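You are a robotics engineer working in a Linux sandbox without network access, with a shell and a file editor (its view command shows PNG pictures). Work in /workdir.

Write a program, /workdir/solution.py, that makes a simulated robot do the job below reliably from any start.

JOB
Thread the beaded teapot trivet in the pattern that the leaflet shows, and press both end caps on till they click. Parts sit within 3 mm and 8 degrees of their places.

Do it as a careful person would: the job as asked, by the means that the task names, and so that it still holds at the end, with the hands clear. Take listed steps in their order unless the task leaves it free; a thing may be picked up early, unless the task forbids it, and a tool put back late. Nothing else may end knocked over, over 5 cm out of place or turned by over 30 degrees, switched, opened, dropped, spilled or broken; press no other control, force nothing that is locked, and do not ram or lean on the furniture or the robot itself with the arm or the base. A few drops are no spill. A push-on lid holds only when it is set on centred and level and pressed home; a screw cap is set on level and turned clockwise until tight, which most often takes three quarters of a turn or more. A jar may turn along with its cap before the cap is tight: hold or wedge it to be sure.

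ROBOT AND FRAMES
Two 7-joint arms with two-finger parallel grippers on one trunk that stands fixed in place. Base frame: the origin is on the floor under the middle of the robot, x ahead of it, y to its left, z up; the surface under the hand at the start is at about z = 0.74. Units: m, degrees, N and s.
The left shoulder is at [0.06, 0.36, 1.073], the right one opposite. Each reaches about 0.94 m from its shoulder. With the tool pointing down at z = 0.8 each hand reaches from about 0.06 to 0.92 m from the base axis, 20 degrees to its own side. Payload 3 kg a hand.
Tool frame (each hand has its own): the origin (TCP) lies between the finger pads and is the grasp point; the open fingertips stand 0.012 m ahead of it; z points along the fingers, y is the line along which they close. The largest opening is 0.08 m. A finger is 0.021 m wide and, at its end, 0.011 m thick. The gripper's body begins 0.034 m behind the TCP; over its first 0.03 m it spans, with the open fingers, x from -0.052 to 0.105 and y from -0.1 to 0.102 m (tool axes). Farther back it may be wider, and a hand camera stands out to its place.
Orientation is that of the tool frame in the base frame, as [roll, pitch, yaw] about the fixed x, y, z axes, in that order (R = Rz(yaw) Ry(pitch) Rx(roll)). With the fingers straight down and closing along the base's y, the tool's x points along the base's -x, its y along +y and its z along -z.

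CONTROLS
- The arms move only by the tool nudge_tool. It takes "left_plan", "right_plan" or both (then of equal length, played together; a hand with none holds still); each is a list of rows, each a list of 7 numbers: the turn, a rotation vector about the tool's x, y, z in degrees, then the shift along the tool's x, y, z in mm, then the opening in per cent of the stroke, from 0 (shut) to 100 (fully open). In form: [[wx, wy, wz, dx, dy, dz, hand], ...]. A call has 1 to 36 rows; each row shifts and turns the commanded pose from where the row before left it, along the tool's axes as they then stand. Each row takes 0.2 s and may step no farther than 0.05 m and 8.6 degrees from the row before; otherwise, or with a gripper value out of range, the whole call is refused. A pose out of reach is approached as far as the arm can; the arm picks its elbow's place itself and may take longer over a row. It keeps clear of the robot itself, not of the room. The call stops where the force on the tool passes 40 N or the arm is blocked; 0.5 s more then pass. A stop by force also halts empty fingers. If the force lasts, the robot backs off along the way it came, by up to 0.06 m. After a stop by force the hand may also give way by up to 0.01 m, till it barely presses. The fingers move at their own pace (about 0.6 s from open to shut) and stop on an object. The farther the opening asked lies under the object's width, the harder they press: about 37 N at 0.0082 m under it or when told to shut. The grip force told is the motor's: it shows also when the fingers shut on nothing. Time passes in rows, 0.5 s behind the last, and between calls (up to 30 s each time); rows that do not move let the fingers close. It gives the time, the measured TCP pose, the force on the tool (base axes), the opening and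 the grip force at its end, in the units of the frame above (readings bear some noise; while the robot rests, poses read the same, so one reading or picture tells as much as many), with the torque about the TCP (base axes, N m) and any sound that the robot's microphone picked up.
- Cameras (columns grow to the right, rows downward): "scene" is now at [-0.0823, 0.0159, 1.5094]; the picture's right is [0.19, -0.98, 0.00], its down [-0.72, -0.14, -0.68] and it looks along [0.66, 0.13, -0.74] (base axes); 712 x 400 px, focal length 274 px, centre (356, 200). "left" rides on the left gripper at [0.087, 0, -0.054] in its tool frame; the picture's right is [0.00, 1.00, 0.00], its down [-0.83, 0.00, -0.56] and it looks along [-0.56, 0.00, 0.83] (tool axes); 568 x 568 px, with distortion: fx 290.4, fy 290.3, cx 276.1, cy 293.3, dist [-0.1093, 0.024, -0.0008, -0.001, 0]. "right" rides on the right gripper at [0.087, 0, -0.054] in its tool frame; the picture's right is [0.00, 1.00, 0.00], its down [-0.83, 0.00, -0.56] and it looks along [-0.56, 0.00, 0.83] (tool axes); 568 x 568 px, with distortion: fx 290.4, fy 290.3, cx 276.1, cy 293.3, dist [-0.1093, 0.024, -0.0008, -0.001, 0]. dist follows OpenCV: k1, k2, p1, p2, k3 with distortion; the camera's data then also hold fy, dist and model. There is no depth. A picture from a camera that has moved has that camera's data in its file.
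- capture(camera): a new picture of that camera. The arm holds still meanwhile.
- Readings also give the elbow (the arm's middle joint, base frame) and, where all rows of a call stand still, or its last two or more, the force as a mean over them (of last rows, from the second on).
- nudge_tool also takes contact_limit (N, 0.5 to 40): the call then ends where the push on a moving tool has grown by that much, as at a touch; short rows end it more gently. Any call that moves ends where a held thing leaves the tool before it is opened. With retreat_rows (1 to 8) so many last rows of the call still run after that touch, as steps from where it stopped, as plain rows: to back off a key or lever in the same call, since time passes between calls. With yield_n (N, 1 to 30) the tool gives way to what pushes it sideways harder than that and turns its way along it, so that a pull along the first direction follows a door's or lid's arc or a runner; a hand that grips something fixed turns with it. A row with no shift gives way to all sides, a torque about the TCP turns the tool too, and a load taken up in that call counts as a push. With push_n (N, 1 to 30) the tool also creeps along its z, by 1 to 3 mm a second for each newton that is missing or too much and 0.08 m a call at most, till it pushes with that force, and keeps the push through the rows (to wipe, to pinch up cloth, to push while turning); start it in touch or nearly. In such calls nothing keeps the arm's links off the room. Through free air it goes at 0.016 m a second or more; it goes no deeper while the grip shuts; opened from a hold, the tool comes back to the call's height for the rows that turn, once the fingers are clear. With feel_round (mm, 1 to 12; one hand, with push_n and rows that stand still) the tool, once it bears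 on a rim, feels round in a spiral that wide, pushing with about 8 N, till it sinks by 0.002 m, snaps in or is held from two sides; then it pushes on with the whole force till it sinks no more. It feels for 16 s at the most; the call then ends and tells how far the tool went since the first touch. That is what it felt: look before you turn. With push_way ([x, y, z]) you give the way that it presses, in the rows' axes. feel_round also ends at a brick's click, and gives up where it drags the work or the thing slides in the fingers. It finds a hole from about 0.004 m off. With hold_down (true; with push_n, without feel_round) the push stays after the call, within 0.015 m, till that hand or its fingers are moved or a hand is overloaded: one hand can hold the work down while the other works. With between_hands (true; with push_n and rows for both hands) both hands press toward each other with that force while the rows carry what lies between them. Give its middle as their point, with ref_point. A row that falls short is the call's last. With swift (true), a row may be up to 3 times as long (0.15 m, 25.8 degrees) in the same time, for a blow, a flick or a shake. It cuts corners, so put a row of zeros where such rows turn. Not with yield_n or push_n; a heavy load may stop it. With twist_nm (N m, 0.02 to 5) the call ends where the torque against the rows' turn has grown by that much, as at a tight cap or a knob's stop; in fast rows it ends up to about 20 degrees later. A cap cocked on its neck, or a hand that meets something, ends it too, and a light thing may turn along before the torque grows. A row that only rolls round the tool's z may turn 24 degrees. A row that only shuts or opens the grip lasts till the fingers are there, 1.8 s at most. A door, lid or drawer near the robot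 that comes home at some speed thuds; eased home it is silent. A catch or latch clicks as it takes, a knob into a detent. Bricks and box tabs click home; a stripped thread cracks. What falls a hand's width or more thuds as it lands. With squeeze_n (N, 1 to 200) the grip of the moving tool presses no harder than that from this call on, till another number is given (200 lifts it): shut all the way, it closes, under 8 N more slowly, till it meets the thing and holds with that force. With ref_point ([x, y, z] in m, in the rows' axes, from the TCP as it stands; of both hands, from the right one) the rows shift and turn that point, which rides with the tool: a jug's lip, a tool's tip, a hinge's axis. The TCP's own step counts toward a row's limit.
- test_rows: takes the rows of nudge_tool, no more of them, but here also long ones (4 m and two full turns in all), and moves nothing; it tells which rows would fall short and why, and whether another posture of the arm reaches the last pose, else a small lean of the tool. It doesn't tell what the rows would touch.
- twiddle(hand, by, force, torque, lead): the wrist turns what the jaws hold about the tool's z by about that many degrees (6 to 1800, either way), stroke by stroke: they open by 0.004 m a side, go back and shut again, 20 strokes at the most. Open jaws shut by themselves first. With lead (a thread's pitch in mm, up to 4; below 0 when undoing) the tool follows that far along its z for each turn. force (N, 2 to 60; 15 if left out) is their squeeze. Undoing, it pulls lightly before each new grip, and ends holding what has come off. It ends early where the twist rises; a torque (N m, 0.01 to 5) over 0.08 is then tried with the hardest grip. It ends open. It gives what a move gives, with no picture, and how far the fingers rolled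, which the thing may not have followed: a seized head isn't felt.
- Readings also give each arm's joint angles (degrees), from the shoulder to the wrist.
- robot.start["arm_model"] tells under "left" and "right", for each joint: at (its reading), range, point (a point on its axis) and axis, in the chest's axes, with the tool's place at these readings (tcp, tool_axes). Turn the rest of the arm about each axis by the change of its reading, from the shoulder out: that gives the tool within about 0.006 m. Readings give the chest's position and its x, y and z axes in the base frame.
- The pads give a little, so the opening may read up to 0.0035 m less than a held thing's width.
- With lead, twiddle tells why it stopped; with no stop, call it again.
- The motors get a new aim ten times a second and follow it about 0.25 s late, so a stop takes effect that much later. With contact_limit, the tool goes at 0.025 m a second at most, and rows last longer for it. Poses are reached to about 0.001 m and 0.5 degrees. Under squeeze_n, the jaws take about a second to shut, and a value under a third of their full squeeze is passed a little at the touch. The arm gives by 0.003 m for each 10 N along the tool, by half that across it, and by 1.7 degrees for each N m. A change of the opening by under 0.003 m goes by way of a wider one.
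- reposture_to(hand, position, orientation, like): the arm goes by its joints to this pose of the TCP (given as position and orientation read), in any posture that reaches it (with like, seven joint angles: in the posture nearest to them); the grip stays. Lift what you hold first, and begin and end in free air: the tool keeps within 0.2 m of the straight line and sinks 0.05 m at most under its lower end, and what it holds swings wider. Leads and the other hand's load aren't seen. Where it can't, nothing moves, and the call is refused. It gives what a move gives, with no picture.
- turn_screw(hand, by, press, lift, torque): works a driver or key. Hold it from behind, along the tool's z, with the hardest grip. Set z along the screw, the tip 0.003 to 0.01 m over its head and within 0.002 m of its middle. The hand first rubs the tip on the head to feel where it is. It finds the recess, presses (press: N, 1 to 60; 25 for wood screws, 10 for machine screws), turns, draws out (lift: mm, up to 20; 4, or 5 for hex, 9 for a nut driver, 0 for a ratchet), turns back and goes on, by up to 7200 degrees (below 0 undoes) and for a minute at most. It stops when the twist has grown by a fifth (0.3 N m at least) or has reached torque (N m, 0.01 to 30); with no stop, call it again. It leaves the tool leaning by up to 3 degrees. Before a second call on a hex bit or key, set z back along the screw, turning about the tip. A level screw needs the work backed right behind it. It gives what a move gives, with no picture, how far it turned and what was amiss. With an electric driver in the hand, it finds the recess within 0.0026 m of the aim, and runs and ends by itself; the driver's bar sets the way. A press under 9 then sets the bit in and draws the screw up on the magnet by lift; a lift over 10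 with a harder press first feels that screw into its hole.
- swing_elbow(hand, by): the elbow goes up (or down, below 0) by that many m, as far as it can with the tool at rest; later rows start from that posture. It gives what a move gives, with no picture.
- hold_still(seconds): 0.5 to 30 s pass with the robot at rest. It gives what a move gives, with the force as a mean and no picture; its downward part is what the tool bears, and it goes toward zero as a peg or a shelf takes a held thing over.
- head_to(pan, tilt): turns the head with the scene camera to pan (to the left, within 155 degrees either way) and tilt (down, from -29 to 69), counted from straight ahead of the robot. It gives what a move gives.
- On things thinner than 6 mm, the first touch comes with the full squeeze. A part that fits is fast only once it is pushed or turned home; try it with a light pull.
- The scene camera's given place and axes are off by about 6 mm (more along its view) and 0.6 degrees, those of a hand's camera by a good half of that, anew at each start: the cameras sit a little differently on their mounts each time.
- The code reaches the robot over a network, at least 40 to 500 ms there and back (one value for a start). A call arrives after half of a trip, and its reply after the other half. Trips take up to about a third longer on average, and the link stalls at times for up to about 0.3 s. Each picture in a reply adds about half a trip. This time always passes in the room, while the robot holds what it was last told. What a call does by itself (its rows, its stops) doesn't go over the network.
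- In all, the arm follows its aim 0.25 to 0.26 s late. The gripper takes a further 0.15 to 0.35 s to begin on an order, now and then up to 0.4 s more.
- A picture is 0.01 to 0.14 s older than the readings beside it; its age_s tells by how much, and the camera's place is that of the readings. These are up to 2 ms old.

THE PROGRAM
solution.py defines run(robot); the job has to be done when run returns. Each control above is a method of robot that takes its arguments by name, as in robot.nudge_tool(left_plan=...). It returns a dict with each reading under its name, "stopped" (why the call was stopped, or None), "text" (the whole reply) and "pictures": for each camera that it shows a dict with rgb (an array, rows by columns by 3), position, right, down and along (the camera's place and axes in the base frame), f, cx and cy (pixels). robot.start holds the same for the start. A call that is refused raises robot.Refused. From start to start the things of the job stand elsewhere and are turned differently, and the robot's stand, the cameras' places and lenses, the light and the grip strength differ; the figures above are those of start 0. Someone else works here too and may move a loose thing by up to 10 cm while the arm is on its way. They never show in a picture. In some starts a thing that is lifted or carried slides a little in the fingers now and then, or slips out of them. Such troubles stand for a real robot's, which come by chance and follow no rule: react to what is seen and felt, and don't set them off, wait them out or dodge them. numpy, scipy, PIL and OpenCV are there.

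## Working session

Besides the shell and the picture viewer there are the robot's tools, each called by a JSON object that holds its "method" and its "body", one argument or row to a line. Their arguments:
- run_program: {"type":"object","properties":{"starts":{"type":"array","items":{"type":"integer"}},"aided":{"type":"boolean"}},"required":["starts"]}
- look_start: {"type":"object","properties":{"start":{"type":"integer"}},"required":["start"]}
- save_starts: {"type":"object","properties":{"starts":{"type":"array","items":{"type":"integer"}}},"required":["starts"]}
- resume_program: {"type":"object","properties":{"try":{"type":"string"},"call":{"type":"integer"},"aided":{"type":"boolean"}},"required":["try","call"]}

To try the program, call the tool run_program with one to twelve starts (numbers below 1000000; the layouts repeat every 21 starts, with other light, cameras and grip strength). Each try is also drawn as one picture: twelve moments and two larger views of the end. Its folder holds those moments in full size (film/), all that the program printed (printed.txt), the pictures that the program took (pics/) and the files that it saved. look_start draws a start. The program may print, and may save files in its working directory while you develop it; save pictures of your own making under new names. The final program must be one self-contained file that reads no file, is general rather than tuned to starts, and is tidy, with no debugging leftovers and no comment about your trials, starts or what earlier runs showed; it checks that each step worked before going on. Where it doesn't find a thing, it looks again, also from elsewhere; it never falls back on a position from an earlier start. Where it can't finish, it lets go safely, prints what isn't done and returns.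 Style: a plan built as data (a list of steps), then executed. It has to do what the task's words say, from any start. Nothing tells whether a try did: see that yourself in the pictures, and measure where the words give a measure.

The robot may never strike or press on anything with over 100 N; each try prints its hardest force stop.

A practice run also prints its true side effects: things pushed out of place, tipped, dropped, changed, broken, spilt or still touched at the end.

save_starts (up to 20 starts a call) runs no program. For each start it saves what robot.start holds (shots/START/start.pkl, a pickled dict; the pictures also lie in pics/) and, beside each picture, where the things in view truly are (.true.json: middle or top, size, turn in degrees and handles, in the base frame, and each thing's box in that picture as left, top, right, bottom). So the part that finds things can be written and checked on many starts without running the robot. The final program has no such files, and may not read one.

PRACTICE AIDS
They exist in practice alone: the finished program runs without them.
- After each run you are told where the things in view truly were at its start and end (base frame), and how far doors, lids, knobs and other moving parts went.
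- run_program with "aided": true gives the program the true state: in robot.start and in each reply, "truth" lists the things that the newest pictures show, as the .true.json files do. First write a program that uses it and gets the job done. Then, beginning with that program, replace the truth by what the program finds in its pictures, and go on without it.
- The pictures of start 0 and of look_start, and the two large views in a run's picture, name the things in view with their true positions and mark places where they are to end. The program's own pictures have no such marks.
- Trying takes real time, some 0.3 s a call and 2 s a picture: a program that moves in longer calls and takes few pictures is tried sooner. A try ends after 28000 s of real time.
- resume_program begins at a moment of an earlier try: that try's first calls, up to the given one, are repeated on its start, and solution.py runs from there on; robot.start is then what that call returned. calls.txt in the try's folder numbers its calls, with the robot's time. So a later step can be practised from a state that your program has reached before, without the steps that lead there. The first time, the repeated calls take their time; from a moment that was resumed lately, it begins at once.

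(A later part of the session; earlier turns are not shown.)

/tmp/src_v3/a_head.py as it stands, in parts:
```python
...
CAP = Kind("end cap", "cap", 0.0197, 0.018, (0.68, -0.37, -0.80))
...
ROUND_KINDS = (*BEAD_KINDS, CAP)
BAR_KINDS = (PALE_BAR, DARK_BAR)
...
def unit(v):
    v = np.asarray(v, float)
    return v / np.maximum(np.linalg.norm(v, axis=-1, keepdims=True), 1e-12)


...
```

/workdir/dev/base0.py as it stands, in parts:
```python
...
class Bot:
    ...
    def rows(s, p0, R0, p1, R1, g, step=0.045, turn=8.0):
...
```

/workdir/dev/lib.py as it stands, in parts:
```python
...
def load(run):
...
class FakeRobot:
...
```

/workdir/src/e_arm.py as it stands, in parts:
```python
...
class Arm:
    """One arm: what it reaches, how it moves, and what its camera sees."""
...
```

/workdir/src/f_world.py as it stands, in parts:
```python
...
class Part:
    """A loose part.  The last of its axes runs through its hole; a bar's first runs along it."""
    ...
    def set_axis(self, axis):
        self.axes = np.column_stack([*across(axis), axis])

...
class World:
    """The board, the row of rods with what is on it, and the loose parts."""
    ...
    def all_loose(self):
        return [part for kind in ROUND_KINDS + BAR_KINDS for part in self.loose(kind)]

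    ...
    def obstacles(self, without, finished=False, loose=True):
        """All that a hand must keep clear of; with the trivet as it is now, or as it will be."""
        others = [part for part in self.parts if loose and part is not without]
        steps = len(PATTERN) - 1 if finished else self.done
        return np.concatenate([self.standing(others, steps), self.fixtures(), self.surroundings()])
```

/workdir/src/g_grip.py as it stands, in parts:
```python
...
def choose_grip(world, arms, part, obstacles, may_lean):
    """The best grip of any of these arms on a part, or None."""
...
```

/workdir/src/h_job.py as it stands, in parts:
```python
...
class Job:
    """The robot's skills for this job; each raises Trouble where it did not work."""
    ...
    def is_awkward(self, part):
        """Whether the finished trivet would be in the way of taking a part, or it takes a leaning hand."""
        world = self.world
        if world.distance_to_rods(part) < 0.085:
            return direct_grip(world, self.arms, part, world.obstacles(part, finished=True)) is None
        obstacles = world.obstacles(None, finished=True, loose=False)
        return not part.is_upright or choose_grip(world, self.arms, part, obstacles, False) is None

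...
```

{"method": "run_program", "body": {
  "starts": [21,22,23,25,29,31,33,34,35,37,38,39],
  "aided": false
}}

```text
start 21: the program ran to its end; ended at 1234 s after 498 calls; force stops 0; side effects: none; picture: runs/025_start21/film.png
truly, at the start (base frame, m): large red bead middle [0.803, -0.02, 0.763], turned 3.0 degrees; large cream bead middle [0.822, -0.098, 0.763], turned 24.0 degrees; large cream bead middle [0.725, -0.019, 0.763], turned 94.0 degrees; large red bead middle [0.55, 0.198, 0.763], turned -131.0 degrees; large black bead middle [0.549, -0.025, 0.763], turned -174.0 degrees; large green bead middle [0.547, 0.121, 0.763], turned 129.0 degrees; large green bead middle [0.702, -0.077, 0.763], turned 80.0 degrees; large black bead middle [0.552, -0.157, 0.763], turned -24.0 degrees; large black bead middle [0.654, 0.459, 0.763], turned 112.0 degrees; large green bead middle [0.857, 0.312, 0.763], turned -44.0 degrees; large green bead middle [0.626, 0.509, 0.763], turned 163.0 degrees; large black bead middle [0.673, 0.387, 0.763], turned 71.0 degrees; large red bead middle [0.552, -0.074, 0.763], turned -139.0 degrees; large cream bead middle [0.522, 0.265, 0.763], turned -96.0 degrees; large cream bead middle [0.551, 0.393, 0.763], turned 155.0 degrees; large red bead middle [0.759, -0.114, 0.763], turned 21.0 degrees
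truly, at the end (base frame, m): large red bead middle [0.656, 0.101, 0.854], turned -7.0 degrees; large cream bead middle [0.654, 0.173, 0.779], turned 52.0 degrees; large cream bead middle [0.655, 0.173, 0.854], turned 73.0 degrees; large red bead middle [0.654, 0.208, 0.779], turned -176.0 degrees; large black bead middle [0.655, 0.209, 0.801], turned -164.0 degrees; large green bead middle [0.656, 0.137, 0.801], turned 168.0 degrees; large green bead middle [0.655, 0.173, 0.833], turned 40.0 degrees; large black bead middle [0.656, 0.101, 0.833], turned -25.0 degrees; large black bead middle [0.654, 0.208, 0.833], turned 110.0 degrees; large green bead middle [0.655, 0.173, 0.801], turned -79.0 degrees; large green bead middle [0.656, 0.136, 0.833], turned 168.0 degrees; large black bead middle [0.656, 0.1, 0.801], turned 31.0 degrees; large red bead middle [0.655, 0.101, 0.779], turned -84.0 degrees; large cream bead middle [0.655, 0.137, 0.779], turned -95.0 degrees; large cream bead middle [0.655, 0.136, 0.854], turned 137.0 degrees; large red bead middle [0.655, 0.209, 0.854], turned 21.0 degrees
The trivet is threaded and both end caps are on.
calls 498 pics 108 real s 1469 cpu 117

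start 22: the program ran to its end; ended at 973 s after 391 calls; force stops 0; side effects: none; picture: runs/025_start22/film.png
truly, at the start (base frame, m): large red bead middle [0.781, -0.02, 0.763], turned 13.0 degrees; large cream bead middle [0.557, -0.092, 0.763], turned -4.0 degrees; large cream bead middle [0.689, 0.006, 0.763], turned 106.0 degrees; large red bead middle [0.657, 0.475, 0.763], turned 93.0 degrees; large black bead middle [0.702, -0.053, 0.763], turned -63.0 degrees; large green bead middle [0.731, 0.357, 0.763], turned 81.0 degrees; large green bead middle [0.562, -0.202, 0.763], turned -157.0 degrees; large black bead middle [0.647, 0.08, 0.763], turned 21.0 degrees; large black bead middle [0.615, 0.189, 0.763], turned 117.0 degrees; large green bead middle [0.605, 0.514, 0.763], turned -118.0 degrees; large green bead middle [0.599, 0.307, 0.763], turned 116.0 degrees; large black bead middle [0.721, 0.508, 0.763], turned -28.0 degrees; large red bead middle [0.682, -0.204, 0.763], turned -149.0 degrees; large cream bead middle [0.888, 0.354, 0.763], turned -176.0 degrees; large cream bead middle [0.753, 0.424, 0.763], turned -12.0 degrees; large red bead middle [0.775, -0.107, 0.763], turned 124.0 degrees
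truly, at the end (base frame, m): large red bead middle [0.705, 0.209, 0.779], turned 30.0 degrees; large cream bead middle [0.557, -0.092, 0.763], turned -4.0 degrees; large cream bead middle [0.705, 0.173, 0.779], turned 135.0 degrees; large red bead middle [0.705, 0.102, 0.779], turned 89.0 degrees; large black bead middle [0.702, -0.053, 0.763], turned -63.0 degrees; large green bead middle [0.705, 0.173, 0.801], turned 65.0 degrees; large green bead middle [0.562, -0.202, 0.763], turned -157.0 degrees; large black bead middle [0.705, 0.102, 0.801], turned 42.0 degrees; large black bead middle [0.706, 0.209, 0.801], turned 145.0 degrees; large green bead middle [0.605, 0.514, 0.763], turned -118.0 degrees; large green bead middle [0.706, 0.137, 0.801], turned 163.0 degrees; large red bead middle [0.682, -0.204, 0.763], turned -149.0 degrees; large cream bead middle [0.705, 0.138, 0.779], turned -169.0 degrees; large cream bead middle [0.753, 0.424, 0.763], turned -12.0 degrees; large red bead middle [0.775, -0.107, 0.763], turned 124.0 degrees; thin pale bar middle [0.705, 0.155, 0.824], turned -90.0 degrees
T 4 the fingers did not close on the black bead
T 8 the thin pale bar is not in its place
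T 8 no thin pale bar is to be found
Not done: could not put the thin pale bar on all rods (part 9 of 20), nor any later step: no thin pale bar is to be found.
calls 391 pics 101 real s 1175 cpu 129

start 23: the program ran to its end; ended at 1250 s after 513 calls; force stops 0; side effects: none; picture: runs/025_start23/film.png
truly, at the start (base frame, m): large red bead middle [0.577, -0.172, 0.763], turned -63.0 degrees; large cream bead middle [0.527, 0.092, 0.763], turned -89.0 degrees; large cream bead middle [0.756, 0.025, 0.763], turned 140.0 degrees; large red bead middle [0.728, 0.422, 0.763], turned 23.0 degrees; large black bead middle [0.689, -0.174, 0.763], turned -160.0 degrees; large green bead middle [0.789, 0.423, 0.763], turned -15.0 degrees; large green bead middle [0.721, -0.125, 0.763], turned -18.0 degrees; large black bead middle [0.558, -0.086, 0.763], turned 84.0 degrees; large black bead middle [0.662, 0.485, 0.763], turned 16.0 degrees; large green bead middle [0.668, 0.315, 0.763], turned 85.0 degrees; large green bead middle [0.702, 0.223, 0.763], turned 125.0 degrees; large black bead middle [0.65, 0.271, 0.763], turned -25.0 degrees; large red bead middle [0.795, -0.07, 0.763], turned 93.0 degrees; large cream bead middle [0.528, 0.336, 0.763], turned -96.0 degrees; large cream bead middle [0.735, 0.279, 0.763], turned 157.0 degrees; large red bead middle [0.61, -0.09, 0.763], turned -83.0 degrees
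truly, at the end (base frame, m): large red bead middle [0.656, 0.21, 0.854], turned -64.0 degrees; large cream bead middle [0.655, 0.173, 0.854], turned -89.0 degrees; large cream bead middle [0.655, 0.138, 0.779], turned 133.0 degrees; large red bead middle [0.655, 0.209, 0.779], turned 24.0 degrees; large black bead middle [0.655, 0.102, 0.833], turned -166.0 degrees; large green bead middle [0.655, 0.173, 0.833], turned -15.0 degrees; large green bead middle [0.655, 0.137, 0.833], turned -19.0 degrees; large black bead middle [0.655, 0.102, 0.801], turned 86.0 degrees; large black bead middle [0.655, 0.209, 0.833], turned 16.0 degrees; large green bead middle [0.655, 0.138, 0.801], turned 134.0 degrees; large green bead middle [0.655, 0.173, 0.801], turned 123.0 degrees; large black bead middle [0.655, 0.209, 0.801], turned 12.0 degrees; large red bead middle [0.654, 0.102, 0.854], turned 90.0 degrees; large cream bead middle [0.654, 0.138, 0.854], turned -105.0 degrees; large cream bead middle [0.655, 0.173, 0.779], turned 157.0 degrees; large red bead middle [0.655, 0.102, 0.779], turned -50.0 degrees
The trivet is threaded and both end caps are on.
calls 513 pics 111 real s 1457 cpu 99

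start 25: the program ran to its end; ended at 1103 s after 460 calls; force stops 0; side effects: none; picture: runs/025_start25/film.png
truly, at the start (base frame, m): large red bead middle [0.622, 0.029, 0.763], turned -13.0 degrees; large cream bead middle [0.831, 0.024, 0.763], turned 35.0 degrees; large cream bead middle [0.7, 0.027, 0.763], turned -107.0 degrees; large red bead middle [0.738, 0.434, 0.763], turned 51.0 degrees; large black bead middle [0.638, -0.139, 0.763], turned -85.0 degrees; large green bead middle [0.812, 0.424, 0.763], turned 149.0 degrees; large green bead middle [0.811, -0.102, 0.763], turned 85.0 degrees; large black bead middle [0.579, -0.163, 0.763], turned 31.0 degrees; large black bead middle [0.817, 0.277, 0.763], turned 87.0 degrees; large green bead middle [0.861, 0.268, 0.763], turned 135.0 degrees; large green bead middle [0.657, 0.509, 0.763], turned 155.0 degrees; large black bead middle [0.739, 0.208, 0.763], turned -107.0 degrees; large red bead middle [0.707, -0.172, 0.763], turned 103.0 degrees; large cream bead middle [0.78, 0.375, 0.763], turned -3.0 degrees; large cream bead middle [0.52, 0.487, 0.763], turned 133.0 degrees; large red bead middle [0.769, 0.121, 0.763], turned -64.0 degrees
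truly, at the end (base frame, m): large red bead middle [0.655, 0.208, 0.779], turned -19.0 degrees; large cream bead middle [0.655, 0.137, 0.779], turned -30.0 degrees; large cream bead middle [0.656, 0.173, 0.779], turned -106.0 degrees; large red bead middle [0.655, 0.209, 0.854], turned 54.0 degrees; large black bead middle [0.656, 0.209, 0.833], turned -106.0 degrees; large green bead middle [0.654, 0.137, 0.801], turned 148.0 degrees; large green bead middle [0.656, 0.137, 0.833], turned 83.0 degrees; large black bead middle [0.655, 0.101, 0.833], turned 30.0 degrees; large black bead middle [0.655, 0.1, 0.801], turned 80.0 degrees; large green bead middle [0.655, 0.173, 0.801], turned 138.0 degrees; large green bead middle [0.656, 0.173, 0.833], turned 156.0 degrees; large black bead middle [0.655, 0.21, 0.801], turned -56.0 degrees; large red bead middle [0.656, 0.101, 0.854], turned 105.0 degrees; large cream bead middle [0.654, 0.173, 0.854], turned -5.0 degrees; large cream bead middle [0.654, 0.137, 0.854], turned 133.0 degrees; large red bead middle [0.656, 0.101, 0.779], turned -64.0 degrees
T 17 the thick dark bar has moved in the fingers
The trivet is threaded and both end caps are on.
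calls 460 pics 102 real s 1408 cpu 87

start 29: the program ran to its end; ended at 1209 s after 517 calls; force stops 0; side effects: none; picture: runs/025_start29/film.png
truly, at the start (base frame, m): large red bead middle [0.722, -0.068, 0.763], turned 3.0 degrees; large cream bead middle [0.652, -0.168, 0.763], turned 65.0 degrees; large cream bead middle [0.821, -0.154, 0.763], turned -126.0 degrees; large red bead middle [0.642, 0.145, 0.763], turned 165.0 degrees; large black bead middle [0.61, 0.028, 0.763], turned -98.0 degrees; large green bead middle [0.639, 0.218, 0.763], turned -67.0 degrees; large green bead middle [0.607, -0.048, 0.763], turned 134.0 degrees; large black bead middle [0.596, -0.117, 0.763], turned -116.0 degrees; large black bead middle [0.717, 0.422, 0.763], turned -35.0 degrees; large green bead middle [0.621, 0.444, 0.763], turned -98.0 degrees; large green bead middle [0.682, 0.304, 0.763], turned -91.0 degrees; large black bead middle [0.628, 0.308, 0.763], turned 0.0 degrees; large red bead middle [0.721, -0.228, 0.763], turned 36.0 degrees; large cream bead middle [0.742, 0.256, 0.763], turned 164.0 degrees; large cream bead middle [0.573, 0.29, 0.763], turned 47.0 degrees; large red bead middle [0.769, -0.167, 0.763], turned -81.0 degrees
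truly, at the end (base frame, m): large red bead middle [0.704, 0.051, 0.779], turned 47.0 degrees; large cream bead middle [0.706, 0.123, 0.854], turned 29.0 degrees; large cream bead middle [0.705, 0.087, 0.854], turned -113.0 degrees; large red bead middle [0.704, 0.159, 0.779], turned 93.0 degrees; large black bead middle [0.706, 0.159, 0.801], turned -77.0 degrees; large green bead middle [0.705, 0.124, 0.801], turned -77.0 degrees; large green bead middle [0.705, 0.122, 0.833], turned 110.0 degrees; large black bead middle [0.705, 0.051, 0.833], turned 173.0 degrees; large black bead middle [0.705, 0.159, 0.833], turned -34.0 degrees; large green bead middle [0.705, 0.086, 0.833], turned -98.0 degrees; large green bead middle [0.705, 0.086, 0.801], turned -90.0 degrees; large black bead middle [0.706, 0.051, 0.801], turned -4.0 degrees; large red bead middle [0.705, 0.158, 0.854], turned 36.0 degrees; large cream bead middle [0.706, 0.123, 0.779], turned 160.0 degrees; large cream bead middle [0.705, 0.086, 0.779], turned 36.0 degrees; large red bead middle [0.705, 0.051, 0.854], turned -78.0 degrees
The trivet is threaded and both end caps are on.
calls 517 pics 111 real s 1428 cpu 100

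start 31: the program did not end by itself; ended at 554 s after 203 calls; force stops 0; side effects: none; picture: runs/025_start31/film.png
truly, at the start (base frame, m): large red bead middle [0.673, 0.04, 0.763], turned -94.0 degrees; large cream bead middle [0.796, -0.004, 0.763], turned 4.0 degrees; large cream bead middle [0.561, 0.146, 0.763], turned 7.0 degrees; large red bead middle [0.779, 0.221, 0.763], turned -110.0 degrees; large black bead middle [0.483, -0.001, 0.763], turned 31.0 degrees; large green bead middle [0.831, 0.295, 0.752], turned 77.0 degrees; large green bead middle [0.685, -0.02, 0.763], turned 85.0 degrees; large black bead middle [0.57, -0.273, 0.763], turned 160.0 degrees; large black bead middle [0.734, 0.219, 0.763], turned 96.0 degrees; large green bead middle [0.532, 0.481, 0.763], turned 135.0 degrees; large green bead middle [0.465, 0.355, 0.763], turned 113.0 degrees; large black bead middle [0.473, 0.432, 0.763], turned -89.0 degrees; large red bead middle [0.543, -0.219, 0.763], turned 121.0 degrees; large cream bead middle [0.711, 0.284, 0.763], turned -20.0 degrees; large cream bead middle [0.765, 0.179, 0.763], turned -171.0 degrees; large red bead middle [0.461, -0.105, 0.763], turned 148.0 degrees
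truly, at the end (base frame, m): large red bead middle [0.673, 0.04, 0.763], turned -94.0 degrees; large cream bead middle [0.722, -0.111, 0.763], turned -3.0 degrees; large cream bead middle [0.542, 0.234, 0.763], turned 6.0 degrees; large red bead middle [0.779, 0.221, 0.763], turned -110.0 degrees; large black bead middle [0.483, -0.001, 0.763], turned 31.0 degrees; large green bead middle [0.648, 0.399, 0.764], turned 109.0 degrees; large green bead middle [0.685, -0.02, 0.763], turned 85.0 degrees; large black bead middle [0.57, -0.273, 0.763], turned 160.0 degrees; large black bead middle [0.734, 0.219, 0.763], turned 96.0 degrees; large green bead middle [0.532, 0.481, 0.763], turned 135.0 degrees; large green bead middle [0.465, 0.355, 0.763], turned 113.0 degrees; large black bead middle [0.473, 0.432, 0.763], turned -89.0 degrees; large red bead middle [0.543, -0.219, 0.763], turned 121.0 degrees; large cream bead middle [0.711, 0.284, 0.763], turned -20.0 degrees; large cream bead middle [0.765, 0.179, 0.763], turned -171.0 degrees; large red bead middle [0.461, -0.105, 0.763], turned 148.0 degrees

start 33: the program ran to its end; ended at 1326 s after 589 calls; force stops 0; side effects: none; picture: runs/025_start33/film.png
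truly, at the start (base frame, m): large red bead middle [0.541, -0.228, 0.763], turned 1.0 degrees; large cream bead middle [0.697, -0.025, 0.763], turned 65.0 degrees; large cream bead middle [0.602, -0.126, 0.763], turned -109.0 degrees; large red bead middle [0.648, 0.478, 0.763], turned 129.0 degrees; large black bead middle [0.594, -0.244, 0.763], turned 130.0 degrees; large green bead middle [0.75, 0.365, 0.763], turned 30.0 degrees; large green bead middle [0.621, -0.006, 0.763], turned -139.0 degrees; large black bead middle [0.677, -0.097, 0.763], turned 106.0 degrees; large black bead middle [0.878, 0.226, 0.752], turned 95.0 degrees; large green bead middle [0.538, 0.363, 0.763], turned 151.0 degrees; large green bead middle [0.679, 0.419, 0.763], turned 129.0 degrees; large black bead middle [0.611, 0.266, 0.763], turned -180.0 degrees; large red bead middle [0.549, -0.153, 0.763], turned 128.0 degrees; large cream bead middle [0.661, 0.346, 0.763], turned 32.0 degrees; large cream bead middle [0.526, 0.429, 0.763], turned 3.0 degrees; large red bead middle [0.699, 0.053, 0.763], turned 33.0 degrees
truly, at the end (base frame, m): large red bead middle [0.655, 0.16, 0.854], turned 1.0 degrees; large cream bead middle [0.655, 0.123, 0.779], turned 75.0 degrees; large cream bead middle [0.655, 0.088, 0.779], turned -60.0 degrees; large red bead middle [0.656, 0.051, 0.854], turned 130.0 degrees; large black bead middle [0.654, 0.051, 0.833], turned 130.0 degrees; large green bead middle [0.654, 0.088, 0.801], turned 29.0 degrees; large green bead middle [0.655, 0.123, 0.801], turned -124.0 degrees; large black bead middle [0.656, 0.159, 0.801], turned 107.0 degrees; large black bead middle [0.655, 0.052, 0.801], turned -75.0 degrees; large green bead middle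 [0.656, 0.123, 0.833], turned 151.0 degrees; large green bead middle [0.656, 0.087, 0.833], turned 129.0 degrees; large black bead middle [0.654, 0.16, 0.833], turned 110.0 degrees; large red bead middle [0.655, 0.052, 0.779], turned 136.0 degrees; large cream bead middle [0.655, 0.123, 0.854], turned -30.0 degrees; large cream bead middle [0.655, 0.088, 0.854], turned 5.0 degrees; large red bead middle [0.655, 0.16, 0.779], turned 42.0 degrees
T 0 the fingers did not close on the green bead
T 0 the thin pale bar slipped out
T 0 the thin pale bar slipped out
T 0 the left hand was stopped: stopped in row 2 (left hand): the held thin
The trivet is threaded and both end caps are on.
calls 589 pics 125 real s 1581 cpu 136

start 34: the program ran to its end; ended at 1166 s after 522 calls; force stops 0; side effects: none; picture: runs/025_start34/film.png
truly, at the start (base frame, m): large red bead middle [0.595, -0.156, 0.763], turned -18.0 degrees; large cream bead middle [0.591, 0.123, 0.763], turned -155.0 degrees; large cream bead middle [0.844, 0.037, 0.763], turned 150.0 degrees; large red bead middle [0.648, 0.512, 0.763], turned 141.0 degrees; large black bead middle [0.653, -0.163, 0.763], turned -21.0 degrees; large green bead middle [0.613, 0.442, 0.763], turned -122.0 degrees; large green bead middle [0.529, -0.017, 0.763], turned -10.0 degrees; large black bead middle [0.712, 0.116, 0.763], turned 164.0 degrees; large black bead middle [0.524, 0.346, 0.763], turned 140.0 degrees; large green bead middle [0.571, 0.258, 0.763], turned -104.0 degrees; large green bead middle [0.616, 0.312, 0.763], turned 28.0 degrees; large black bead middle [0.694, 0.315, 0.763], turned 127.0 degrees; large red bead middle [0.546, 0.032, 0.763], turned 107.0 degrees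; large cream bead middle [0.539, 0.576, 0.763], turned -2.0 degrees; large cream bead middle [0.863, 0.2, 0.763], turned 4.0 degrees; large red bead middle [0.794, 0.015, 0.763], turned -67.0 degrees
truly, at the end (base frame, m): large red bead middle [0.654, 0.259, 0.854], turned -19.0 degrees; large cream bead middle [0.655, 0.187, 0.854], turned 106.0 degrees; large cream bead middle [0.655, 0.187, 0.779], turned -164.0 degrees; large red bead middle [0.655, 0.151, 0.779], turned 148.0 degrees; large black bead middle [0.655, 0.15, 0.833], turned -21.0 degrees; large green bead middle [0.656, 0.223, 0.833], turned -142.0 degrees; large green bead middle [0.655, 0.188, 0.833], turned -45.0 degrees; large black bead middle [0.654, 0.259, 0.801], turned -174.0 degrees; large black bead middle [0.656, 0.151, 0.801], turned 140.0 degrees; large green bead middle [0.654, 0.186, 0.801], turned -154.0 degrees; large green bead middle [0.655, 0.223, 0.801], turned 40.0 degrees; large black bead middle [0.655, 0.259, 0.833], turned 136.0 degrees; large red bead middle [0.655, 0.258, 0.779], turned 167.0 degrees; large cream bead middle [0.654, 0.223, 0.854], turned -1.0 degrees; large cream bead middle [0.655, 0.222, 0.779], turned 105.0 degrees; large red bead middle [0.654, 0.151, 0.854], turned -57.0 degrees
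T 1 the cream bead slipped out
The trivet is threaded and both end caps are on.
calls 522 pics 113 real s 1376 cpu 108

start 35: the program ran to its end; ended at 1266 s after 570 calls; force stops 0; side effects: none; picture: runs/025_start35/film.png
truly, at the start (base frame, m): large red bead middle [0.602, -0.162, 0.763], turned -56.0 degrees; large cream bead middle [0.807, -0.127, 0.763], turned -134.0 degrees; large cream bead middle [0.719, -0.007, 0.763], turned -112.0 degrees; large red bead middle [0.565, 0.401, 0.763], turned 127.0 degrees; large black bead middle [0.578, -0.262, 0.763], turned 29.0 degrees; large green bead middle [0.515, 0.28, 0.763], turned 130.0 degrees; large green bead middle [0.882, -0.109, 0.752], turned 87.0 degrees; large black bead middle [0.801, 0.047, 0.763], turned 170.0 degrees; large black bead middle [0.608, 0.161, 0.763], turned -99.0 degrees; large green bead middle [0.525, 0.2, 0.763], turned 128.0 degrees; large green bead middle [0.654, 0.454, 0.763], turned -12.0 degrees; large black bead middle [0.673, 0.397, 0.763], turned 91.0 degrees; large red bead middle [0.762, -0.179, 0.763], turned -96.0 degrees; large cream bead middle [0.766, 0.314, 0.763], turned 8.0 degrees; large cream bead middle [0.547, 0.152, 0.763], turned -64.0 degrees; large red bead middle [0.602, 0.026, 0.763], turned 156.0 degrees
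truly, at the end (base frame, m): large red bead middle [0.655, 0.159, 0.854], turned -104.0 degrees; large cream bead middle [0.655, 0.087, 0.854], turned -113.0 degrees; large cream bead middle [0.655, 0.123, 0.779], turned -141.0 degrees; large red bead middle [0.655, 0.052, 0.779], turned 127.0 degrees; large black bead middle [0.655, 0.052, 0.833], turned 11.0 degrees; large green bead middle [0.656, 0.123, 0.833], turned 133.0 degrees; large green bead middle [0.656, 0.088, 0.801], turned 54.0 degrees; large black bead middle [0.656, 0.052, 0.801], turned 167.0 degrees; large black bead middle [0.655, 0.16, 0.801], turned -134.0 degrees; large green bead middle [0.655, 0.124, 0.801], turned 130.0 degrees; large green bead middle [0.655, 0.088, 0.833], turned -13.0 degrees; large black bead middle [0.654, 0.16, 0.833], turned 100.0 degrees; large red bead middle [0.655, 0.051, 0.854], turned -75.0 degrees; large cream bead middle [0.655, 0.123, 0.854], turned 8.0 degrees; large cream bead middle [0.655, 0.088, 0.779], turned -104.0 degrees; large red bead middle [0.655, 0.158, 0.779], turned 165.0 degrees
T 13 the red bead did not go on
The trivet is threaded and both end caps are on.
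calls 570 pics 124 real s 1520 cpu 108

start 37: the program ran to its end; ended at 1082 s after 446 calls; force stops 0; side effects: none; picture: runs/025_start37/film.png
truly, at the start (base frame, m): large red bead middle [0.561, -0.278, 0.763], turned 40.0 degrees; large cream bead middle [0.695, -0.227, 0.763], turned 25.0 degrees; large cream bead middle [0.469, -0.307, 0.763], turned 107.0 degrees; large red bead middle [0.765, 0.181, 0.763], turned 8.0 degrees; large black bead middle [0.573, -0.093, 0.763], turned -124.0 degrees; large green bead middle [0.625, 0.393, 0.763], turned -87.0 degrees; large green bead middle [0.637, -0.218, 0.763], turned -128.0 degrees; large black bead middle [0.629, -0.269, 0.763], turned -107.0 degrees; large black bead middle [0.486, 0.283, 0.763], turned -165.0 degrees; large green bead middle [0.707, 0.165, 0.763], turned -148.0 degrees; large green bead middle [0.828, 0.121, 0.752], turned 90.0 degrees; large black bead middle [0.519, 0.129, 0.763], turned 80.0 degrees; large red bead middle [0.763, -0.061, 0.763], turned 17.0 degrees; large cream bead middle [0.613, 0.344, 0.763], turned -116.0 degrees; large cream bead middle [0.695, 0.293, 0.763], turned -112.0 degrees; large red bead middle [0.701, -0.14, 0.763], turned 40.0 degrees
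truly, at the end (base frame, m): large red bead middle [0.605, 0.001, 0.854], turned 41.0 degrees; large cream bead middle [0.606, 0.074, 0.854], turned 26.0 degrees; large cream bead middle [0.604, 0.037, 0.854], turned 104.0 degrees; large red bead middle [0.605, 0.109, 0.779], turned 16.0 degrees; large black bead middle [0.606, 0.109, 0.801], turned -124.0 degrees; large green bead middle [0.604, 0.037, 0.833], turned -86.0 degrees; large green bead middle [0.605, 0.037, 0.801], turned -131.0 degrees; large black bead middle [0.605, 0.001, 0.833], turned -104.0 degrees; large black bead middle [0.605, 0.109, 0.833], turned 155.0 degrees; large green bead middle [0.605, 0.073, 0.833], turned -138.0 degrees; large green bead middle [0.605, 0.074, 0.801], turned 109.0 degrees; large black bead middle [0.605, 0.001, 0.801], turned 48.0 degrees; large red bead middle [0.605, 0.001, 0.779], turned 16.0 degrees; large cream bead middle [0.606, 0.038, 0.779], turned -106.0 degrees; large cream bead middle [0.605, 0.073, 0.779], turned -111.0 degrees; large red bead middle [0.605, 0.109, 0.854], turned 39.0 degrees
T 0 the fingers did not close on the thin pale bar
The trivet is threaded and both end caps are on.
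calls 446 pics 99 real s 1329 cpu 94

start 38: the program ran to its end; ended at 1748 s after 690 calls; force stops 0; side effects: none; picture: runs/025_start38/film.png
truly, at the start (base frame, m): large red bead middle [0.646, -0.224, 0.763], turned -139.0 degrees; large cream bead middle [0.804, -0.015, 0.763], turned -152.0 degrees; large cream bead middle [0.717, -0.26, 0.763], turned -110.0 degrees; large red bead middle [0.821, 0.315, 0.763], turned -65.0 degrees; large black bead middle [0.58, -0.246, 0.763], turned -1.0 degrees; large green bead middle [0.56, 0.387, 0.763], turned -165.0 degrees; large green bead middle [0.662, -0.172, 0.763], turned 75.0 degrees; large black bead middle [0.715, -0.188, 0.763], turned 57.0 degrees; large black bead middle [0.662, 0.232, 0.763], turned -140.0 degrees; large green bead middle [0.815, 0.39, 0.763], turned -154.0 degrees; large green bead middle [0.631, 0.41, 0.763], turned -155.0 degrees; large black bead middle [0.708, 0.464, 0.763], turned 175.0 degrees; large red bead middle [0.805, 0.072, 0.763], turned -37.0 degrees; large cream bead middle [0.601, 0.281, 0.763], turned 18.0 degrees; large cream bead middle [0.757, 0.417, 0.763], turned 35.0 degrees; large red bead middle [0.895, -0.065, 0.763], turned -121.0 degrees
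truly, at the end (base frame, m): large red bead middle [0.705, 0.159, 0.854], turned -67.0 degrees; large cream bead middle [0.706, 0.123, 0.779], turned 175.0 degrees; large cream bead middle [0.704, 0.087, 0.854], turned -130.0 degrees; large red bead middle [0.705, 0.051, 0.779], turned -145.0 degrees; large black bead middle [0.705, 0.159, 0.833], turned -26.0 degrees; large green bead middle [0.705, 0.123, 0.833], turned -165.0 degrees; large green bead middle [0.704, 0.087, 0.833], turned 95.0 degrees; large black bead middle [0.705, 0.051, 0.833], turned 28.0 degrees; large black bead middle [0.706, 0.16, 0.801], turned 170.0 degrees; large green bead middle [0.704, 0.123, 0.801], turned -155.0 degrees; large green bead middle [0.705, 0.087, 0.801], turned -155.0 degrees; large black bead middle [0.705, 0.052, 0.801], turned 175.0 degrees; large red bead middle [0.706, 0.159, 0.779], turned -20.0 degrees; large cream bead middle [0.705, 0.087, 0.779], turned -12.0 degrees; large cream bead middle [0.706, 0.124, 0.854], turned 33.0 degrees; large red bead middle [0.705, 0.052, 0.854], turned 171.0 degrees
T 0 the red bead slipped out
T 13 the red bead slipped out
T 19 the end cap slipped out
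The trivet is threaded and both end caps are on.
calls 690 pics 141 real s 2060 cpu 212

start 39: the program ran to its end; ended at 1032 s after 461 calls; force stops 0; side effects: none; picture: runs/025_start39/film.png
truly, at the start (base frame, m): large red bead middle [0.881, 0.087, 0.752], turned 93.0 degrees; large cream bead middle [0.682, 0.089, 0.763], turned 63.0 degrees; large cream bead middle [0.585, 0.164, 0.763], turned -74.0 degrees; large red bead middle [0.594, 0.427, 0.763], turned -157.0 degrees; large black bead middle [0.765, 0.117, 0.763], turned -12.0 degrees; large green bead middle [0.594, 0.545, 0.763], turned 129.0 degrees; large green bead middle [0.645, -0.002, 0.763], turned 56.0 degrees; large black bead middle [0.557, 0.002, 0.763], turned -4.0 degrees; large black bead middle [0.712, 0.465, 0.763], turned -15.0 degrees; large green bead middle [0.659, 0.431, 0.763], turned -144.0 degrees; large green bead middle [0.532, 0.279, 0.763], turned 133.0 degrees; large black bead middle [0.854, 0.364, 0.763], turned 172.0 degrees; large red bead middle [0.527, -0.167, 0.763], turned 158.0 degrees; large cream bead middle [0.782, 0.437, 0.763], turned 38.0 degrees; large cream bead middle [0.507, 0.411, 0.763], turned 67.0 degrees; large red bead middle [0.543, 0.118, 0.763], turned 10.0 degrees
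truly, at the end (base frame, m): large red bead middle [0.655, 0.152, 0.854], turned -179.0 degrees; large cream bead middle [0.654, 0.224, 0.779], turned 86.0 degrees; large cream bead middle [0.655, 0.188, 0.779], turned -165.0 degrees; large red bead middle [0.655, 0.152, 0.779], turned -117.0 degrees; large black bead middle [0.654, 0.26, 0.801], turned -2.0 degrees; large green bead middle [0.655, 0.188, 0.833], turned 130.0 degrees; large green bead middle [0.655, 0.187, 0.801], turned 75.0 degrees; large black bead middle [0.655, 0.152, 0.801], turned -5.0 degrees; large black bead middle [0.654, 0.26, 0.833], turned -18.0 degrees; large green bead middle [0.655, 0.224, 0.833], turned 175.0 degrees; large green bead middle [0.655, 0.224, 0.801], turned 133.0 degrees; large black bead middle [0.655, 0.152, 0.833], turned 172.0 degrees; large red bead middle [0.655, 0.26, 0.854], turned 158.0 degrees; large cream bead middle [0.655, 0.187, 0.854], turned 39.0 degrees; large cream bead middle [0.655, 0.224, 0.854], turned 70.0 degrees; large red bead middle [0.655, 0.259, 0.779], turned 18.0 degrees
T 8 the thin pale bar has moved in the fingers
The trivet is threaded and both end caps are on.
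calls 461 pics 105 real s 1387 cpu 94
```

```bash
cd /workdir; ls runs/025_start31; tail -5 runs/025_start31/printed.txt; tail -3 runs/025_start31/calls.txt | cut -c1-250; tail -12 runs/025_start31/notes.txt | cut -c1-200; echo ==== 22; grep -n -B12 -A3 "not in its place" runs/025_start22/notes.txt | cut -c1-220
```

```text
calls.txt
film
film.png
notes.txt
pics
printed.txt
solution.py
world.pkl
201 552.5 s nudge_tool
202 554.3 s nudge_tool
203 554.4 s capture
[161] down [ 0.4587 -0.3667 -2.4785] stopped in row 10 (left hand): the force on the tool changed by as much as was asked; the commanded pose now lies on the row's line, as far along as the tool got [
[167] elbow left [0.3, 56.2, 36.3, 58.0, -28.0, 88.7, -168.9] [13.0, 51.3, 12.2, 58.8, -9.0, 85.6, -176.4] [-0.6753  0.3992  0.1   ]
[177] axis end cap [ 0.0827 -0.8182 -0.569 ] 126.83 3
[177] inspected end cap [0.7168 0.121  0.762 ] [ 0.0827 -0.8182 -0.569 ] 124.68052211338976 2.924136664721493
[180] centred left [32.9, 39.3, -12.3, 81.5, -7.7, 67.0, -61.8] [25.0, 39.2, -1.6, 80.6, -15.2, 68.4, -57.7] [-0.0415  0.0942  0.    ]
[182] pick end cap [0.7168 0.121  0.762 ] left [  0.7169   0.1194   0.7674 -88.0859  16.6692  -0.0929] 0.0337 0.0 0.09 err [-0.012   0.3361 -1.0848]
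[185] gap 0.0197
[185] spot [   0.7101    0.1162    0.7707 -150.      -28.        0.    ] 0.14
[185] path 16 0.0 [860 870 870 860 860 860 860 850 860 870 860 838 816 800 800 800]
[188] down [ 0.1152  0.2212 -4.0682] stopped in row 11 (left hand): the force on the tool changed by as much as was asked; the commanded pose now lies on the row's line, as far along as the tool got [
[203] axis end cap [-0.8638 -0.4986 -0.073 ] 44.42 3
[203] inspected end cap [0.7074 0.1104 0.7619] [-0.8638 -0.4986 -0.073 ] 94.18631567989422 4.3224554585630255
==== 22
156-[315] held bar [20.6511  0.      8.6675] [-0.5324  0.0514 -0.6316] 4 0.31361713095713467 [-0.0029 -1.      0.004 ]
157-[317] held bar [20.1187  0.0514  8.0359] [ 0.116   0.0201 -0.1151] 4 0.24680044731473358 [-0.0042 -1.      0.002 ]
158-[319] thread 8 40.0 None [0.7, 0.1, -0.3]
159-[323] frame [ 0.7062  0.1555 -0.0675] 84 0.7619047619047619 6.224459694105514e-05
160-[323] refit [ 0.7062  0.1555 -0.0675]
161-[323] bar ends [np.float64(0.0002227962335674942), np.float64(0.011267851910165773)]
162-[325] frame [0.7059 0.1555 0.1012] 84 0.7738095238095238 4.344505726978842e-05
163-[325] refit [0.7059 0.1555 0.1012]
164-[325] bar ends [np.float64(0.0014480493877249783), np.float64(0.011012536089926967)]
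165-[327] frame [ 0.7064  0.1549 -0.256 ] 84 0.7738095238095238 9.641429164767724e-05
166-[327] refit [ 0.7064  0.1549 -0.256 ]
167-[327] bar ends [np.float64(0.0009715990418087213), np.float64(0.011223538270716106)]
168:[327] TROUBLE the thin pale bar is not in its place [  0.6948   0.1746   0.935  -60.       0.       0.    ]
169-[333] frame [0.706  0.1556 0.0621] 189 0.6772486772486772 0.00021151943469104566
170-[335] frame [ 0.7064  0.1554 -0.0528] 84 0.7619047619047619 6.221686485979988e-05
171-[335] refit [ 0.7064  0.1554 -0.0528]
```

```bash
cd /workdir; free -g | head -2; nproc; cat /sys/fs/cgroup/memory.max 2>/dev/null; cat /sys/fs/cgroup/memory.events 2>/dev/null; grep -E "pick|spot|inspected" runs/025_start31/notes.txt | cut -c1-170 | tail -14; cat > /tmp/t.py <<'EOF'
exec(open('dev/lib.py').read())
import resource
W=pickle.load(open('runs/025_start31/world.pkl','rb')); d=pickle.load(open('runs/024_start10/log.pkl','rb'))
arms=[Arm(FakeRobot(d['start']),n) for n in ('left','right')]
w=World(W['board']); w.frame=W['frame']; K={k.name:k for k in ROUND_KINDS+BAR_KINDS}
w.parts=[Part(K[n],c,a,credit=3) for n,c,a,t in W['parts']]
cap=Part(CAP,np.array([0.7074,0.1104,0.7619]),credit=3); cap.set_axis(unit([-0.8638,-0.4986,-0.073])); w.parts.append(cap)
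arms[0].pose=np.array([0.7,0.1,0.9,-60,0,0.]); arms[1].pose=arms[1].rest
job=Job.__new__(Job); job.world=w; job.arms=arms
for p in w.all_loose():
    t=time.time(); a=job.is_awkward(p); print(p.kind.name,p.centre,a,round(time.time()-t,2),resource.getrusage(0).ru_maxrss//1024)
t=time.time(); g=choose_grip(w,arms,cap,w.obstacles(cap),True); print(g.pose,g.cost,time.time()-t,resource.getrusage(0).ru_maxrss//1024)
EOF
python3 /tmp/t.py | tail -8
```

```text
               total        used        free      shared  buff/cache   available
Mem:               3           0           3           0           0           3
2
[66] pick cream bead [ 0.7954 -0.0029  0.7633] left [   0.7944   -0.003     0.7671 -173.9216   14.609    -0.0275] 0.038400000000000004 0.0 0.06 err [-1.3166  0.8982 -1.46
[69] spot [   0.7216   -0.11      0.7701 -180.       15.        0.    ] 0.27
[81] pick cream bead [0.5605 0.1471 0.7634] right [  0.5531   0.147    0.7708   0.6804 -16.5532  -0.2091] 0.038400000000000004 0.0 0.06 err [ 0.2658  0.2969 -0.0087]
[84] spot [  0.5358   0.235    0.7745  -0.     -15.       0.    ] 0.2
[106] inspected green bead [0.8302 0.2958 0.752 ] [-0.9597  0.0022  0.2811] 73.67596119010862 4.690949754295948
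[111] pick green bead [0.8303 0.2957 0.7521] left [ 0.825   0.2954  0.7576 -0.0008 -4.6234  3.0547] 0.038400000000000004 0.79 0.06 err [ 0.2213  0.5735 -0.9467]
[114] spot [ 0.6629  0.4     0.7741  0.     44.      0.    ] 0.39
[151] inspected end cap [0.8561 0.1322 0.7505] [-0.1161 -0.9381 -0.3263] 109.04637416556406 3.4642235490880102
[155] pick end cap [0.8562 0.132  0.7504] left [  0.8578   0.1309   0.762   -4.5407 -18.0843   5.2923] 0.0337 2.31 0.06 err [-0.1738  0.7829 -0.3029]
[158] spot [  0.7311   0.1328   0.7742   0.      15.     -14.    ] 0.26
[177] inspected end cap [0.7168 0.121  0.762 ] [ 0.0827 -0.8182 -0.569 ] 124.68052211338976 2.924136664721493
[182] pick end cap [0.7168 0.121  0.762 ] left [  0.7169   0.1194   0.7674 -88.0859  16.6692  -0.0929] 0.0337 0.0 0.09 err [-0.012   0.3361 -1.0848]
[185] spot [   0.7101    0.1162    0.7707 -150.      -28.        0.    ] 0.14
[203] inspected end cap [0.7074 0.1104 0.7619] [-0.8638 -0.4986 -0.073 ] 94.18631567989422 4.3224554585630255
green bead [0.8301 0.2958 0.7522] True 0.3 106
green bead [0.5313 0.4815 0.7633] False 0.07 106
green bead [0.464  0.3558 0.763 ] False 0.07 106
end cap [ 0.6939 -0.0631  0.7603] False 0.16 106
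end cap [0.8554 0.1405 0.7506] True 0.02 106
thin pale bar [0.4891 0.1258 0.7567] False 0.19 106
thick dark bar [0.669  0.3379 0.7596] False 0.08 106
[ 0.7076  0.1105  0.7674 28.3138  1.9623  0.0317] 2.4891512910744815 7.406098365783691 224
```

```bash
cd /workdir; python3 dev/show.py 025_start22 323 327 2>&1 | tail -3; cat dev/show.py | head -20
```

```text
325 capture {'camera': 'left'}
326 l 12 [ 0.   0.  70.  -1.4 23.6  0. ] 100 {} t 836.0 [0.6931, 0.1735, 0.9323] [180.0, -0.3, 119.6] F [0.5, 0.2, 0.2] 0.0797  []
327 capture {'camera': 'left'}
exec(open('dev/lib.py').read())
run='runs/'+sys.argv[1]; a,b=int(sys.argv[2]),int(sys.argv[3])
d,sh=load(run)
for e in d['log']:
    if a<=e['n']<=b:
        o=e['out']; kw=e['kw']
        if e['call']=='capture': print(e['n'],'capture',kw); continue
        h='left' if 'left_plan' in kw else 'right'
        rows=np.array(kw.get(h+'_plan',[[0]*7]))
        print(e['n'],h[0],len(rows),rows[:,:6].sum(0).round(1),round(rows[-1,6]),{k:v for k,v in kw.items() if 'plan' not in k},'t',o['time'],o[h+'_position'],o[h+'_orientation'],'F',o[h+'_contact_force'],o[h+'_finger_gap'],(o['stopped'] or '')[:90], [l for l in o['text'].split('\n') if 'heard' in l or 'reach' in l])
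ims=[s['pic']['rgb'] for s in sh if a<=s['n']<=b]
if ims: tile(ims[:6],min(3,len(ims)))
```

View /tmp/a.png

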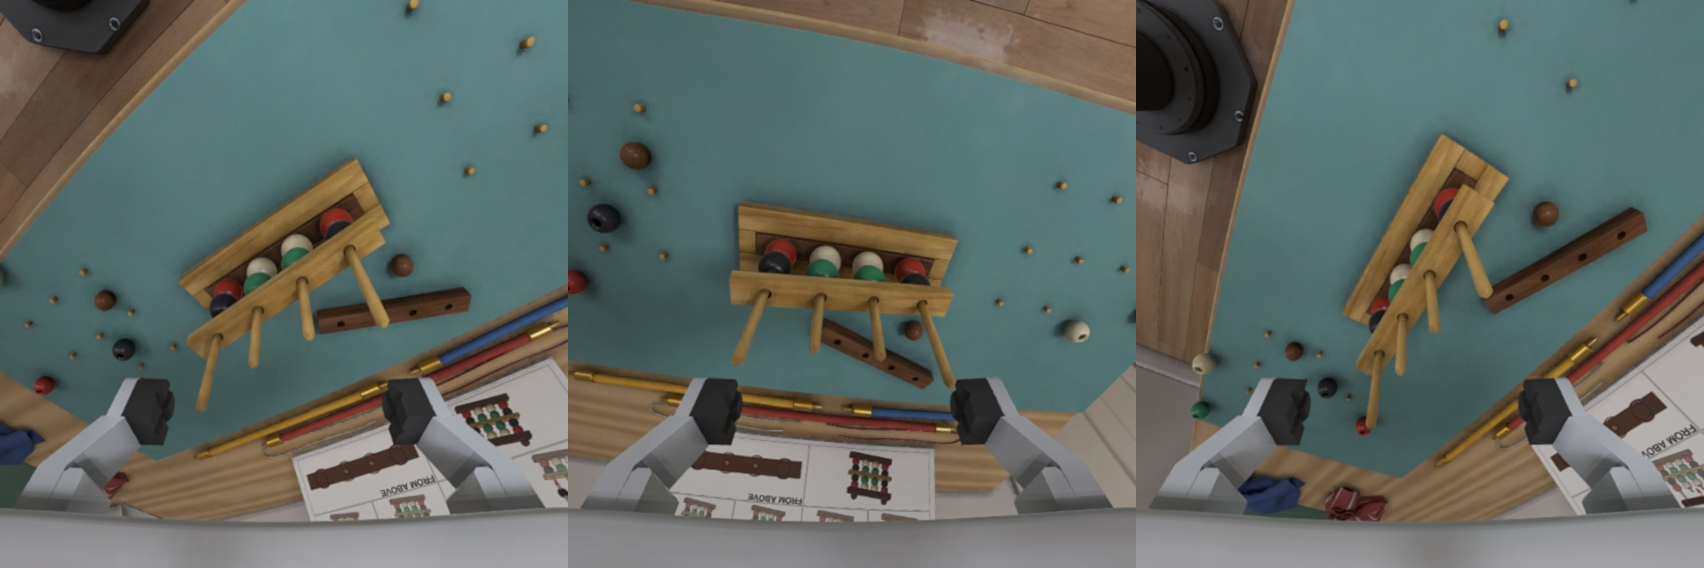

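```bash
cd /workdir; python3 - <<'EOF'
import pickle,numpy as np
d=pickle.load(open('runs/025_start22/log.pkl','rb'))
for e in d['log']:
    if 318<=e['n']<=321:
        o=e['out']; rows=np.array(e['kw'].get('left_plan',[[0]*7])); print(e['n'],len(rows),rows[:,:6].sum(0).round(1),o['left_position'],o['left_orientation'],o['left_finger_gap'],o.get('heard'))
EOF
grep -h "bar ends" runs/02[25]*/notes.txt | sed 's/np.float64//g' | awk '{gsub(/[\[\](),]/,""); printf "%.1f/%.1f ", $4*1000, $5*1000} END{print ""}'
```

```text
318 2 [ 0.   0.   0.  -0.5 -0.8  2.2] [0.7049, 0.135, 0.9171] [179.8, -0.3, 89.5] 0.0185 None
319 19 [ 0.   0.   0.   0.   0.  48.2] [0.7048, 0.1351, 0.8683] [179.8, -0.3, 89.5] 0.0185 None
320 2 [0. 0. 0. 0. 0. 0.] [0.7048, 0.1351, 0.8685] [179.8, -0.3, 90.0] 0.03 None
321 7 [  0.    0.    0.    0.    0.  -64.3] [0.7044, 0.1347, 0.9315] [179.8, -0.3, 90.0] 0.03 None
-0.3/-0.5 -2.7/-2.6 0.7/0.4 -1.0/-1.3 -2.3/-1.8 -1.3/-0.4 -1.8/-2.4 -2.5/-3.3 -1.7/-1.9 -1.0/-2.2 -2.5/-2.7 -1.7/-0.3 57.5/-2.3 -2.6/-2.1 0.6/0.4 -1.0/-1.9 -0.6/-2.5 -2.8/-3.0 0.2/11.3 1.4/11.0 1.0/11.2 0.8/11.7 1.2/11.5 1.2/12.0 -1.6/-0.9 -1.7/-1.7 0.6/-1.6 -1.0/-2.3 -0.2/-1.1 -0.7/-2.6 -1.7/-2.4 -1.7/-1.7 -1.8/-1.8 -2.8/-2.1 -0.3/-0.9 -2.1/-2.3 -1.0/-1.2 -2.9/-2.8 -1.4/-2.3 -0.6/-1.5 -1.1/-0.2 -3.1/-2.7 
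```

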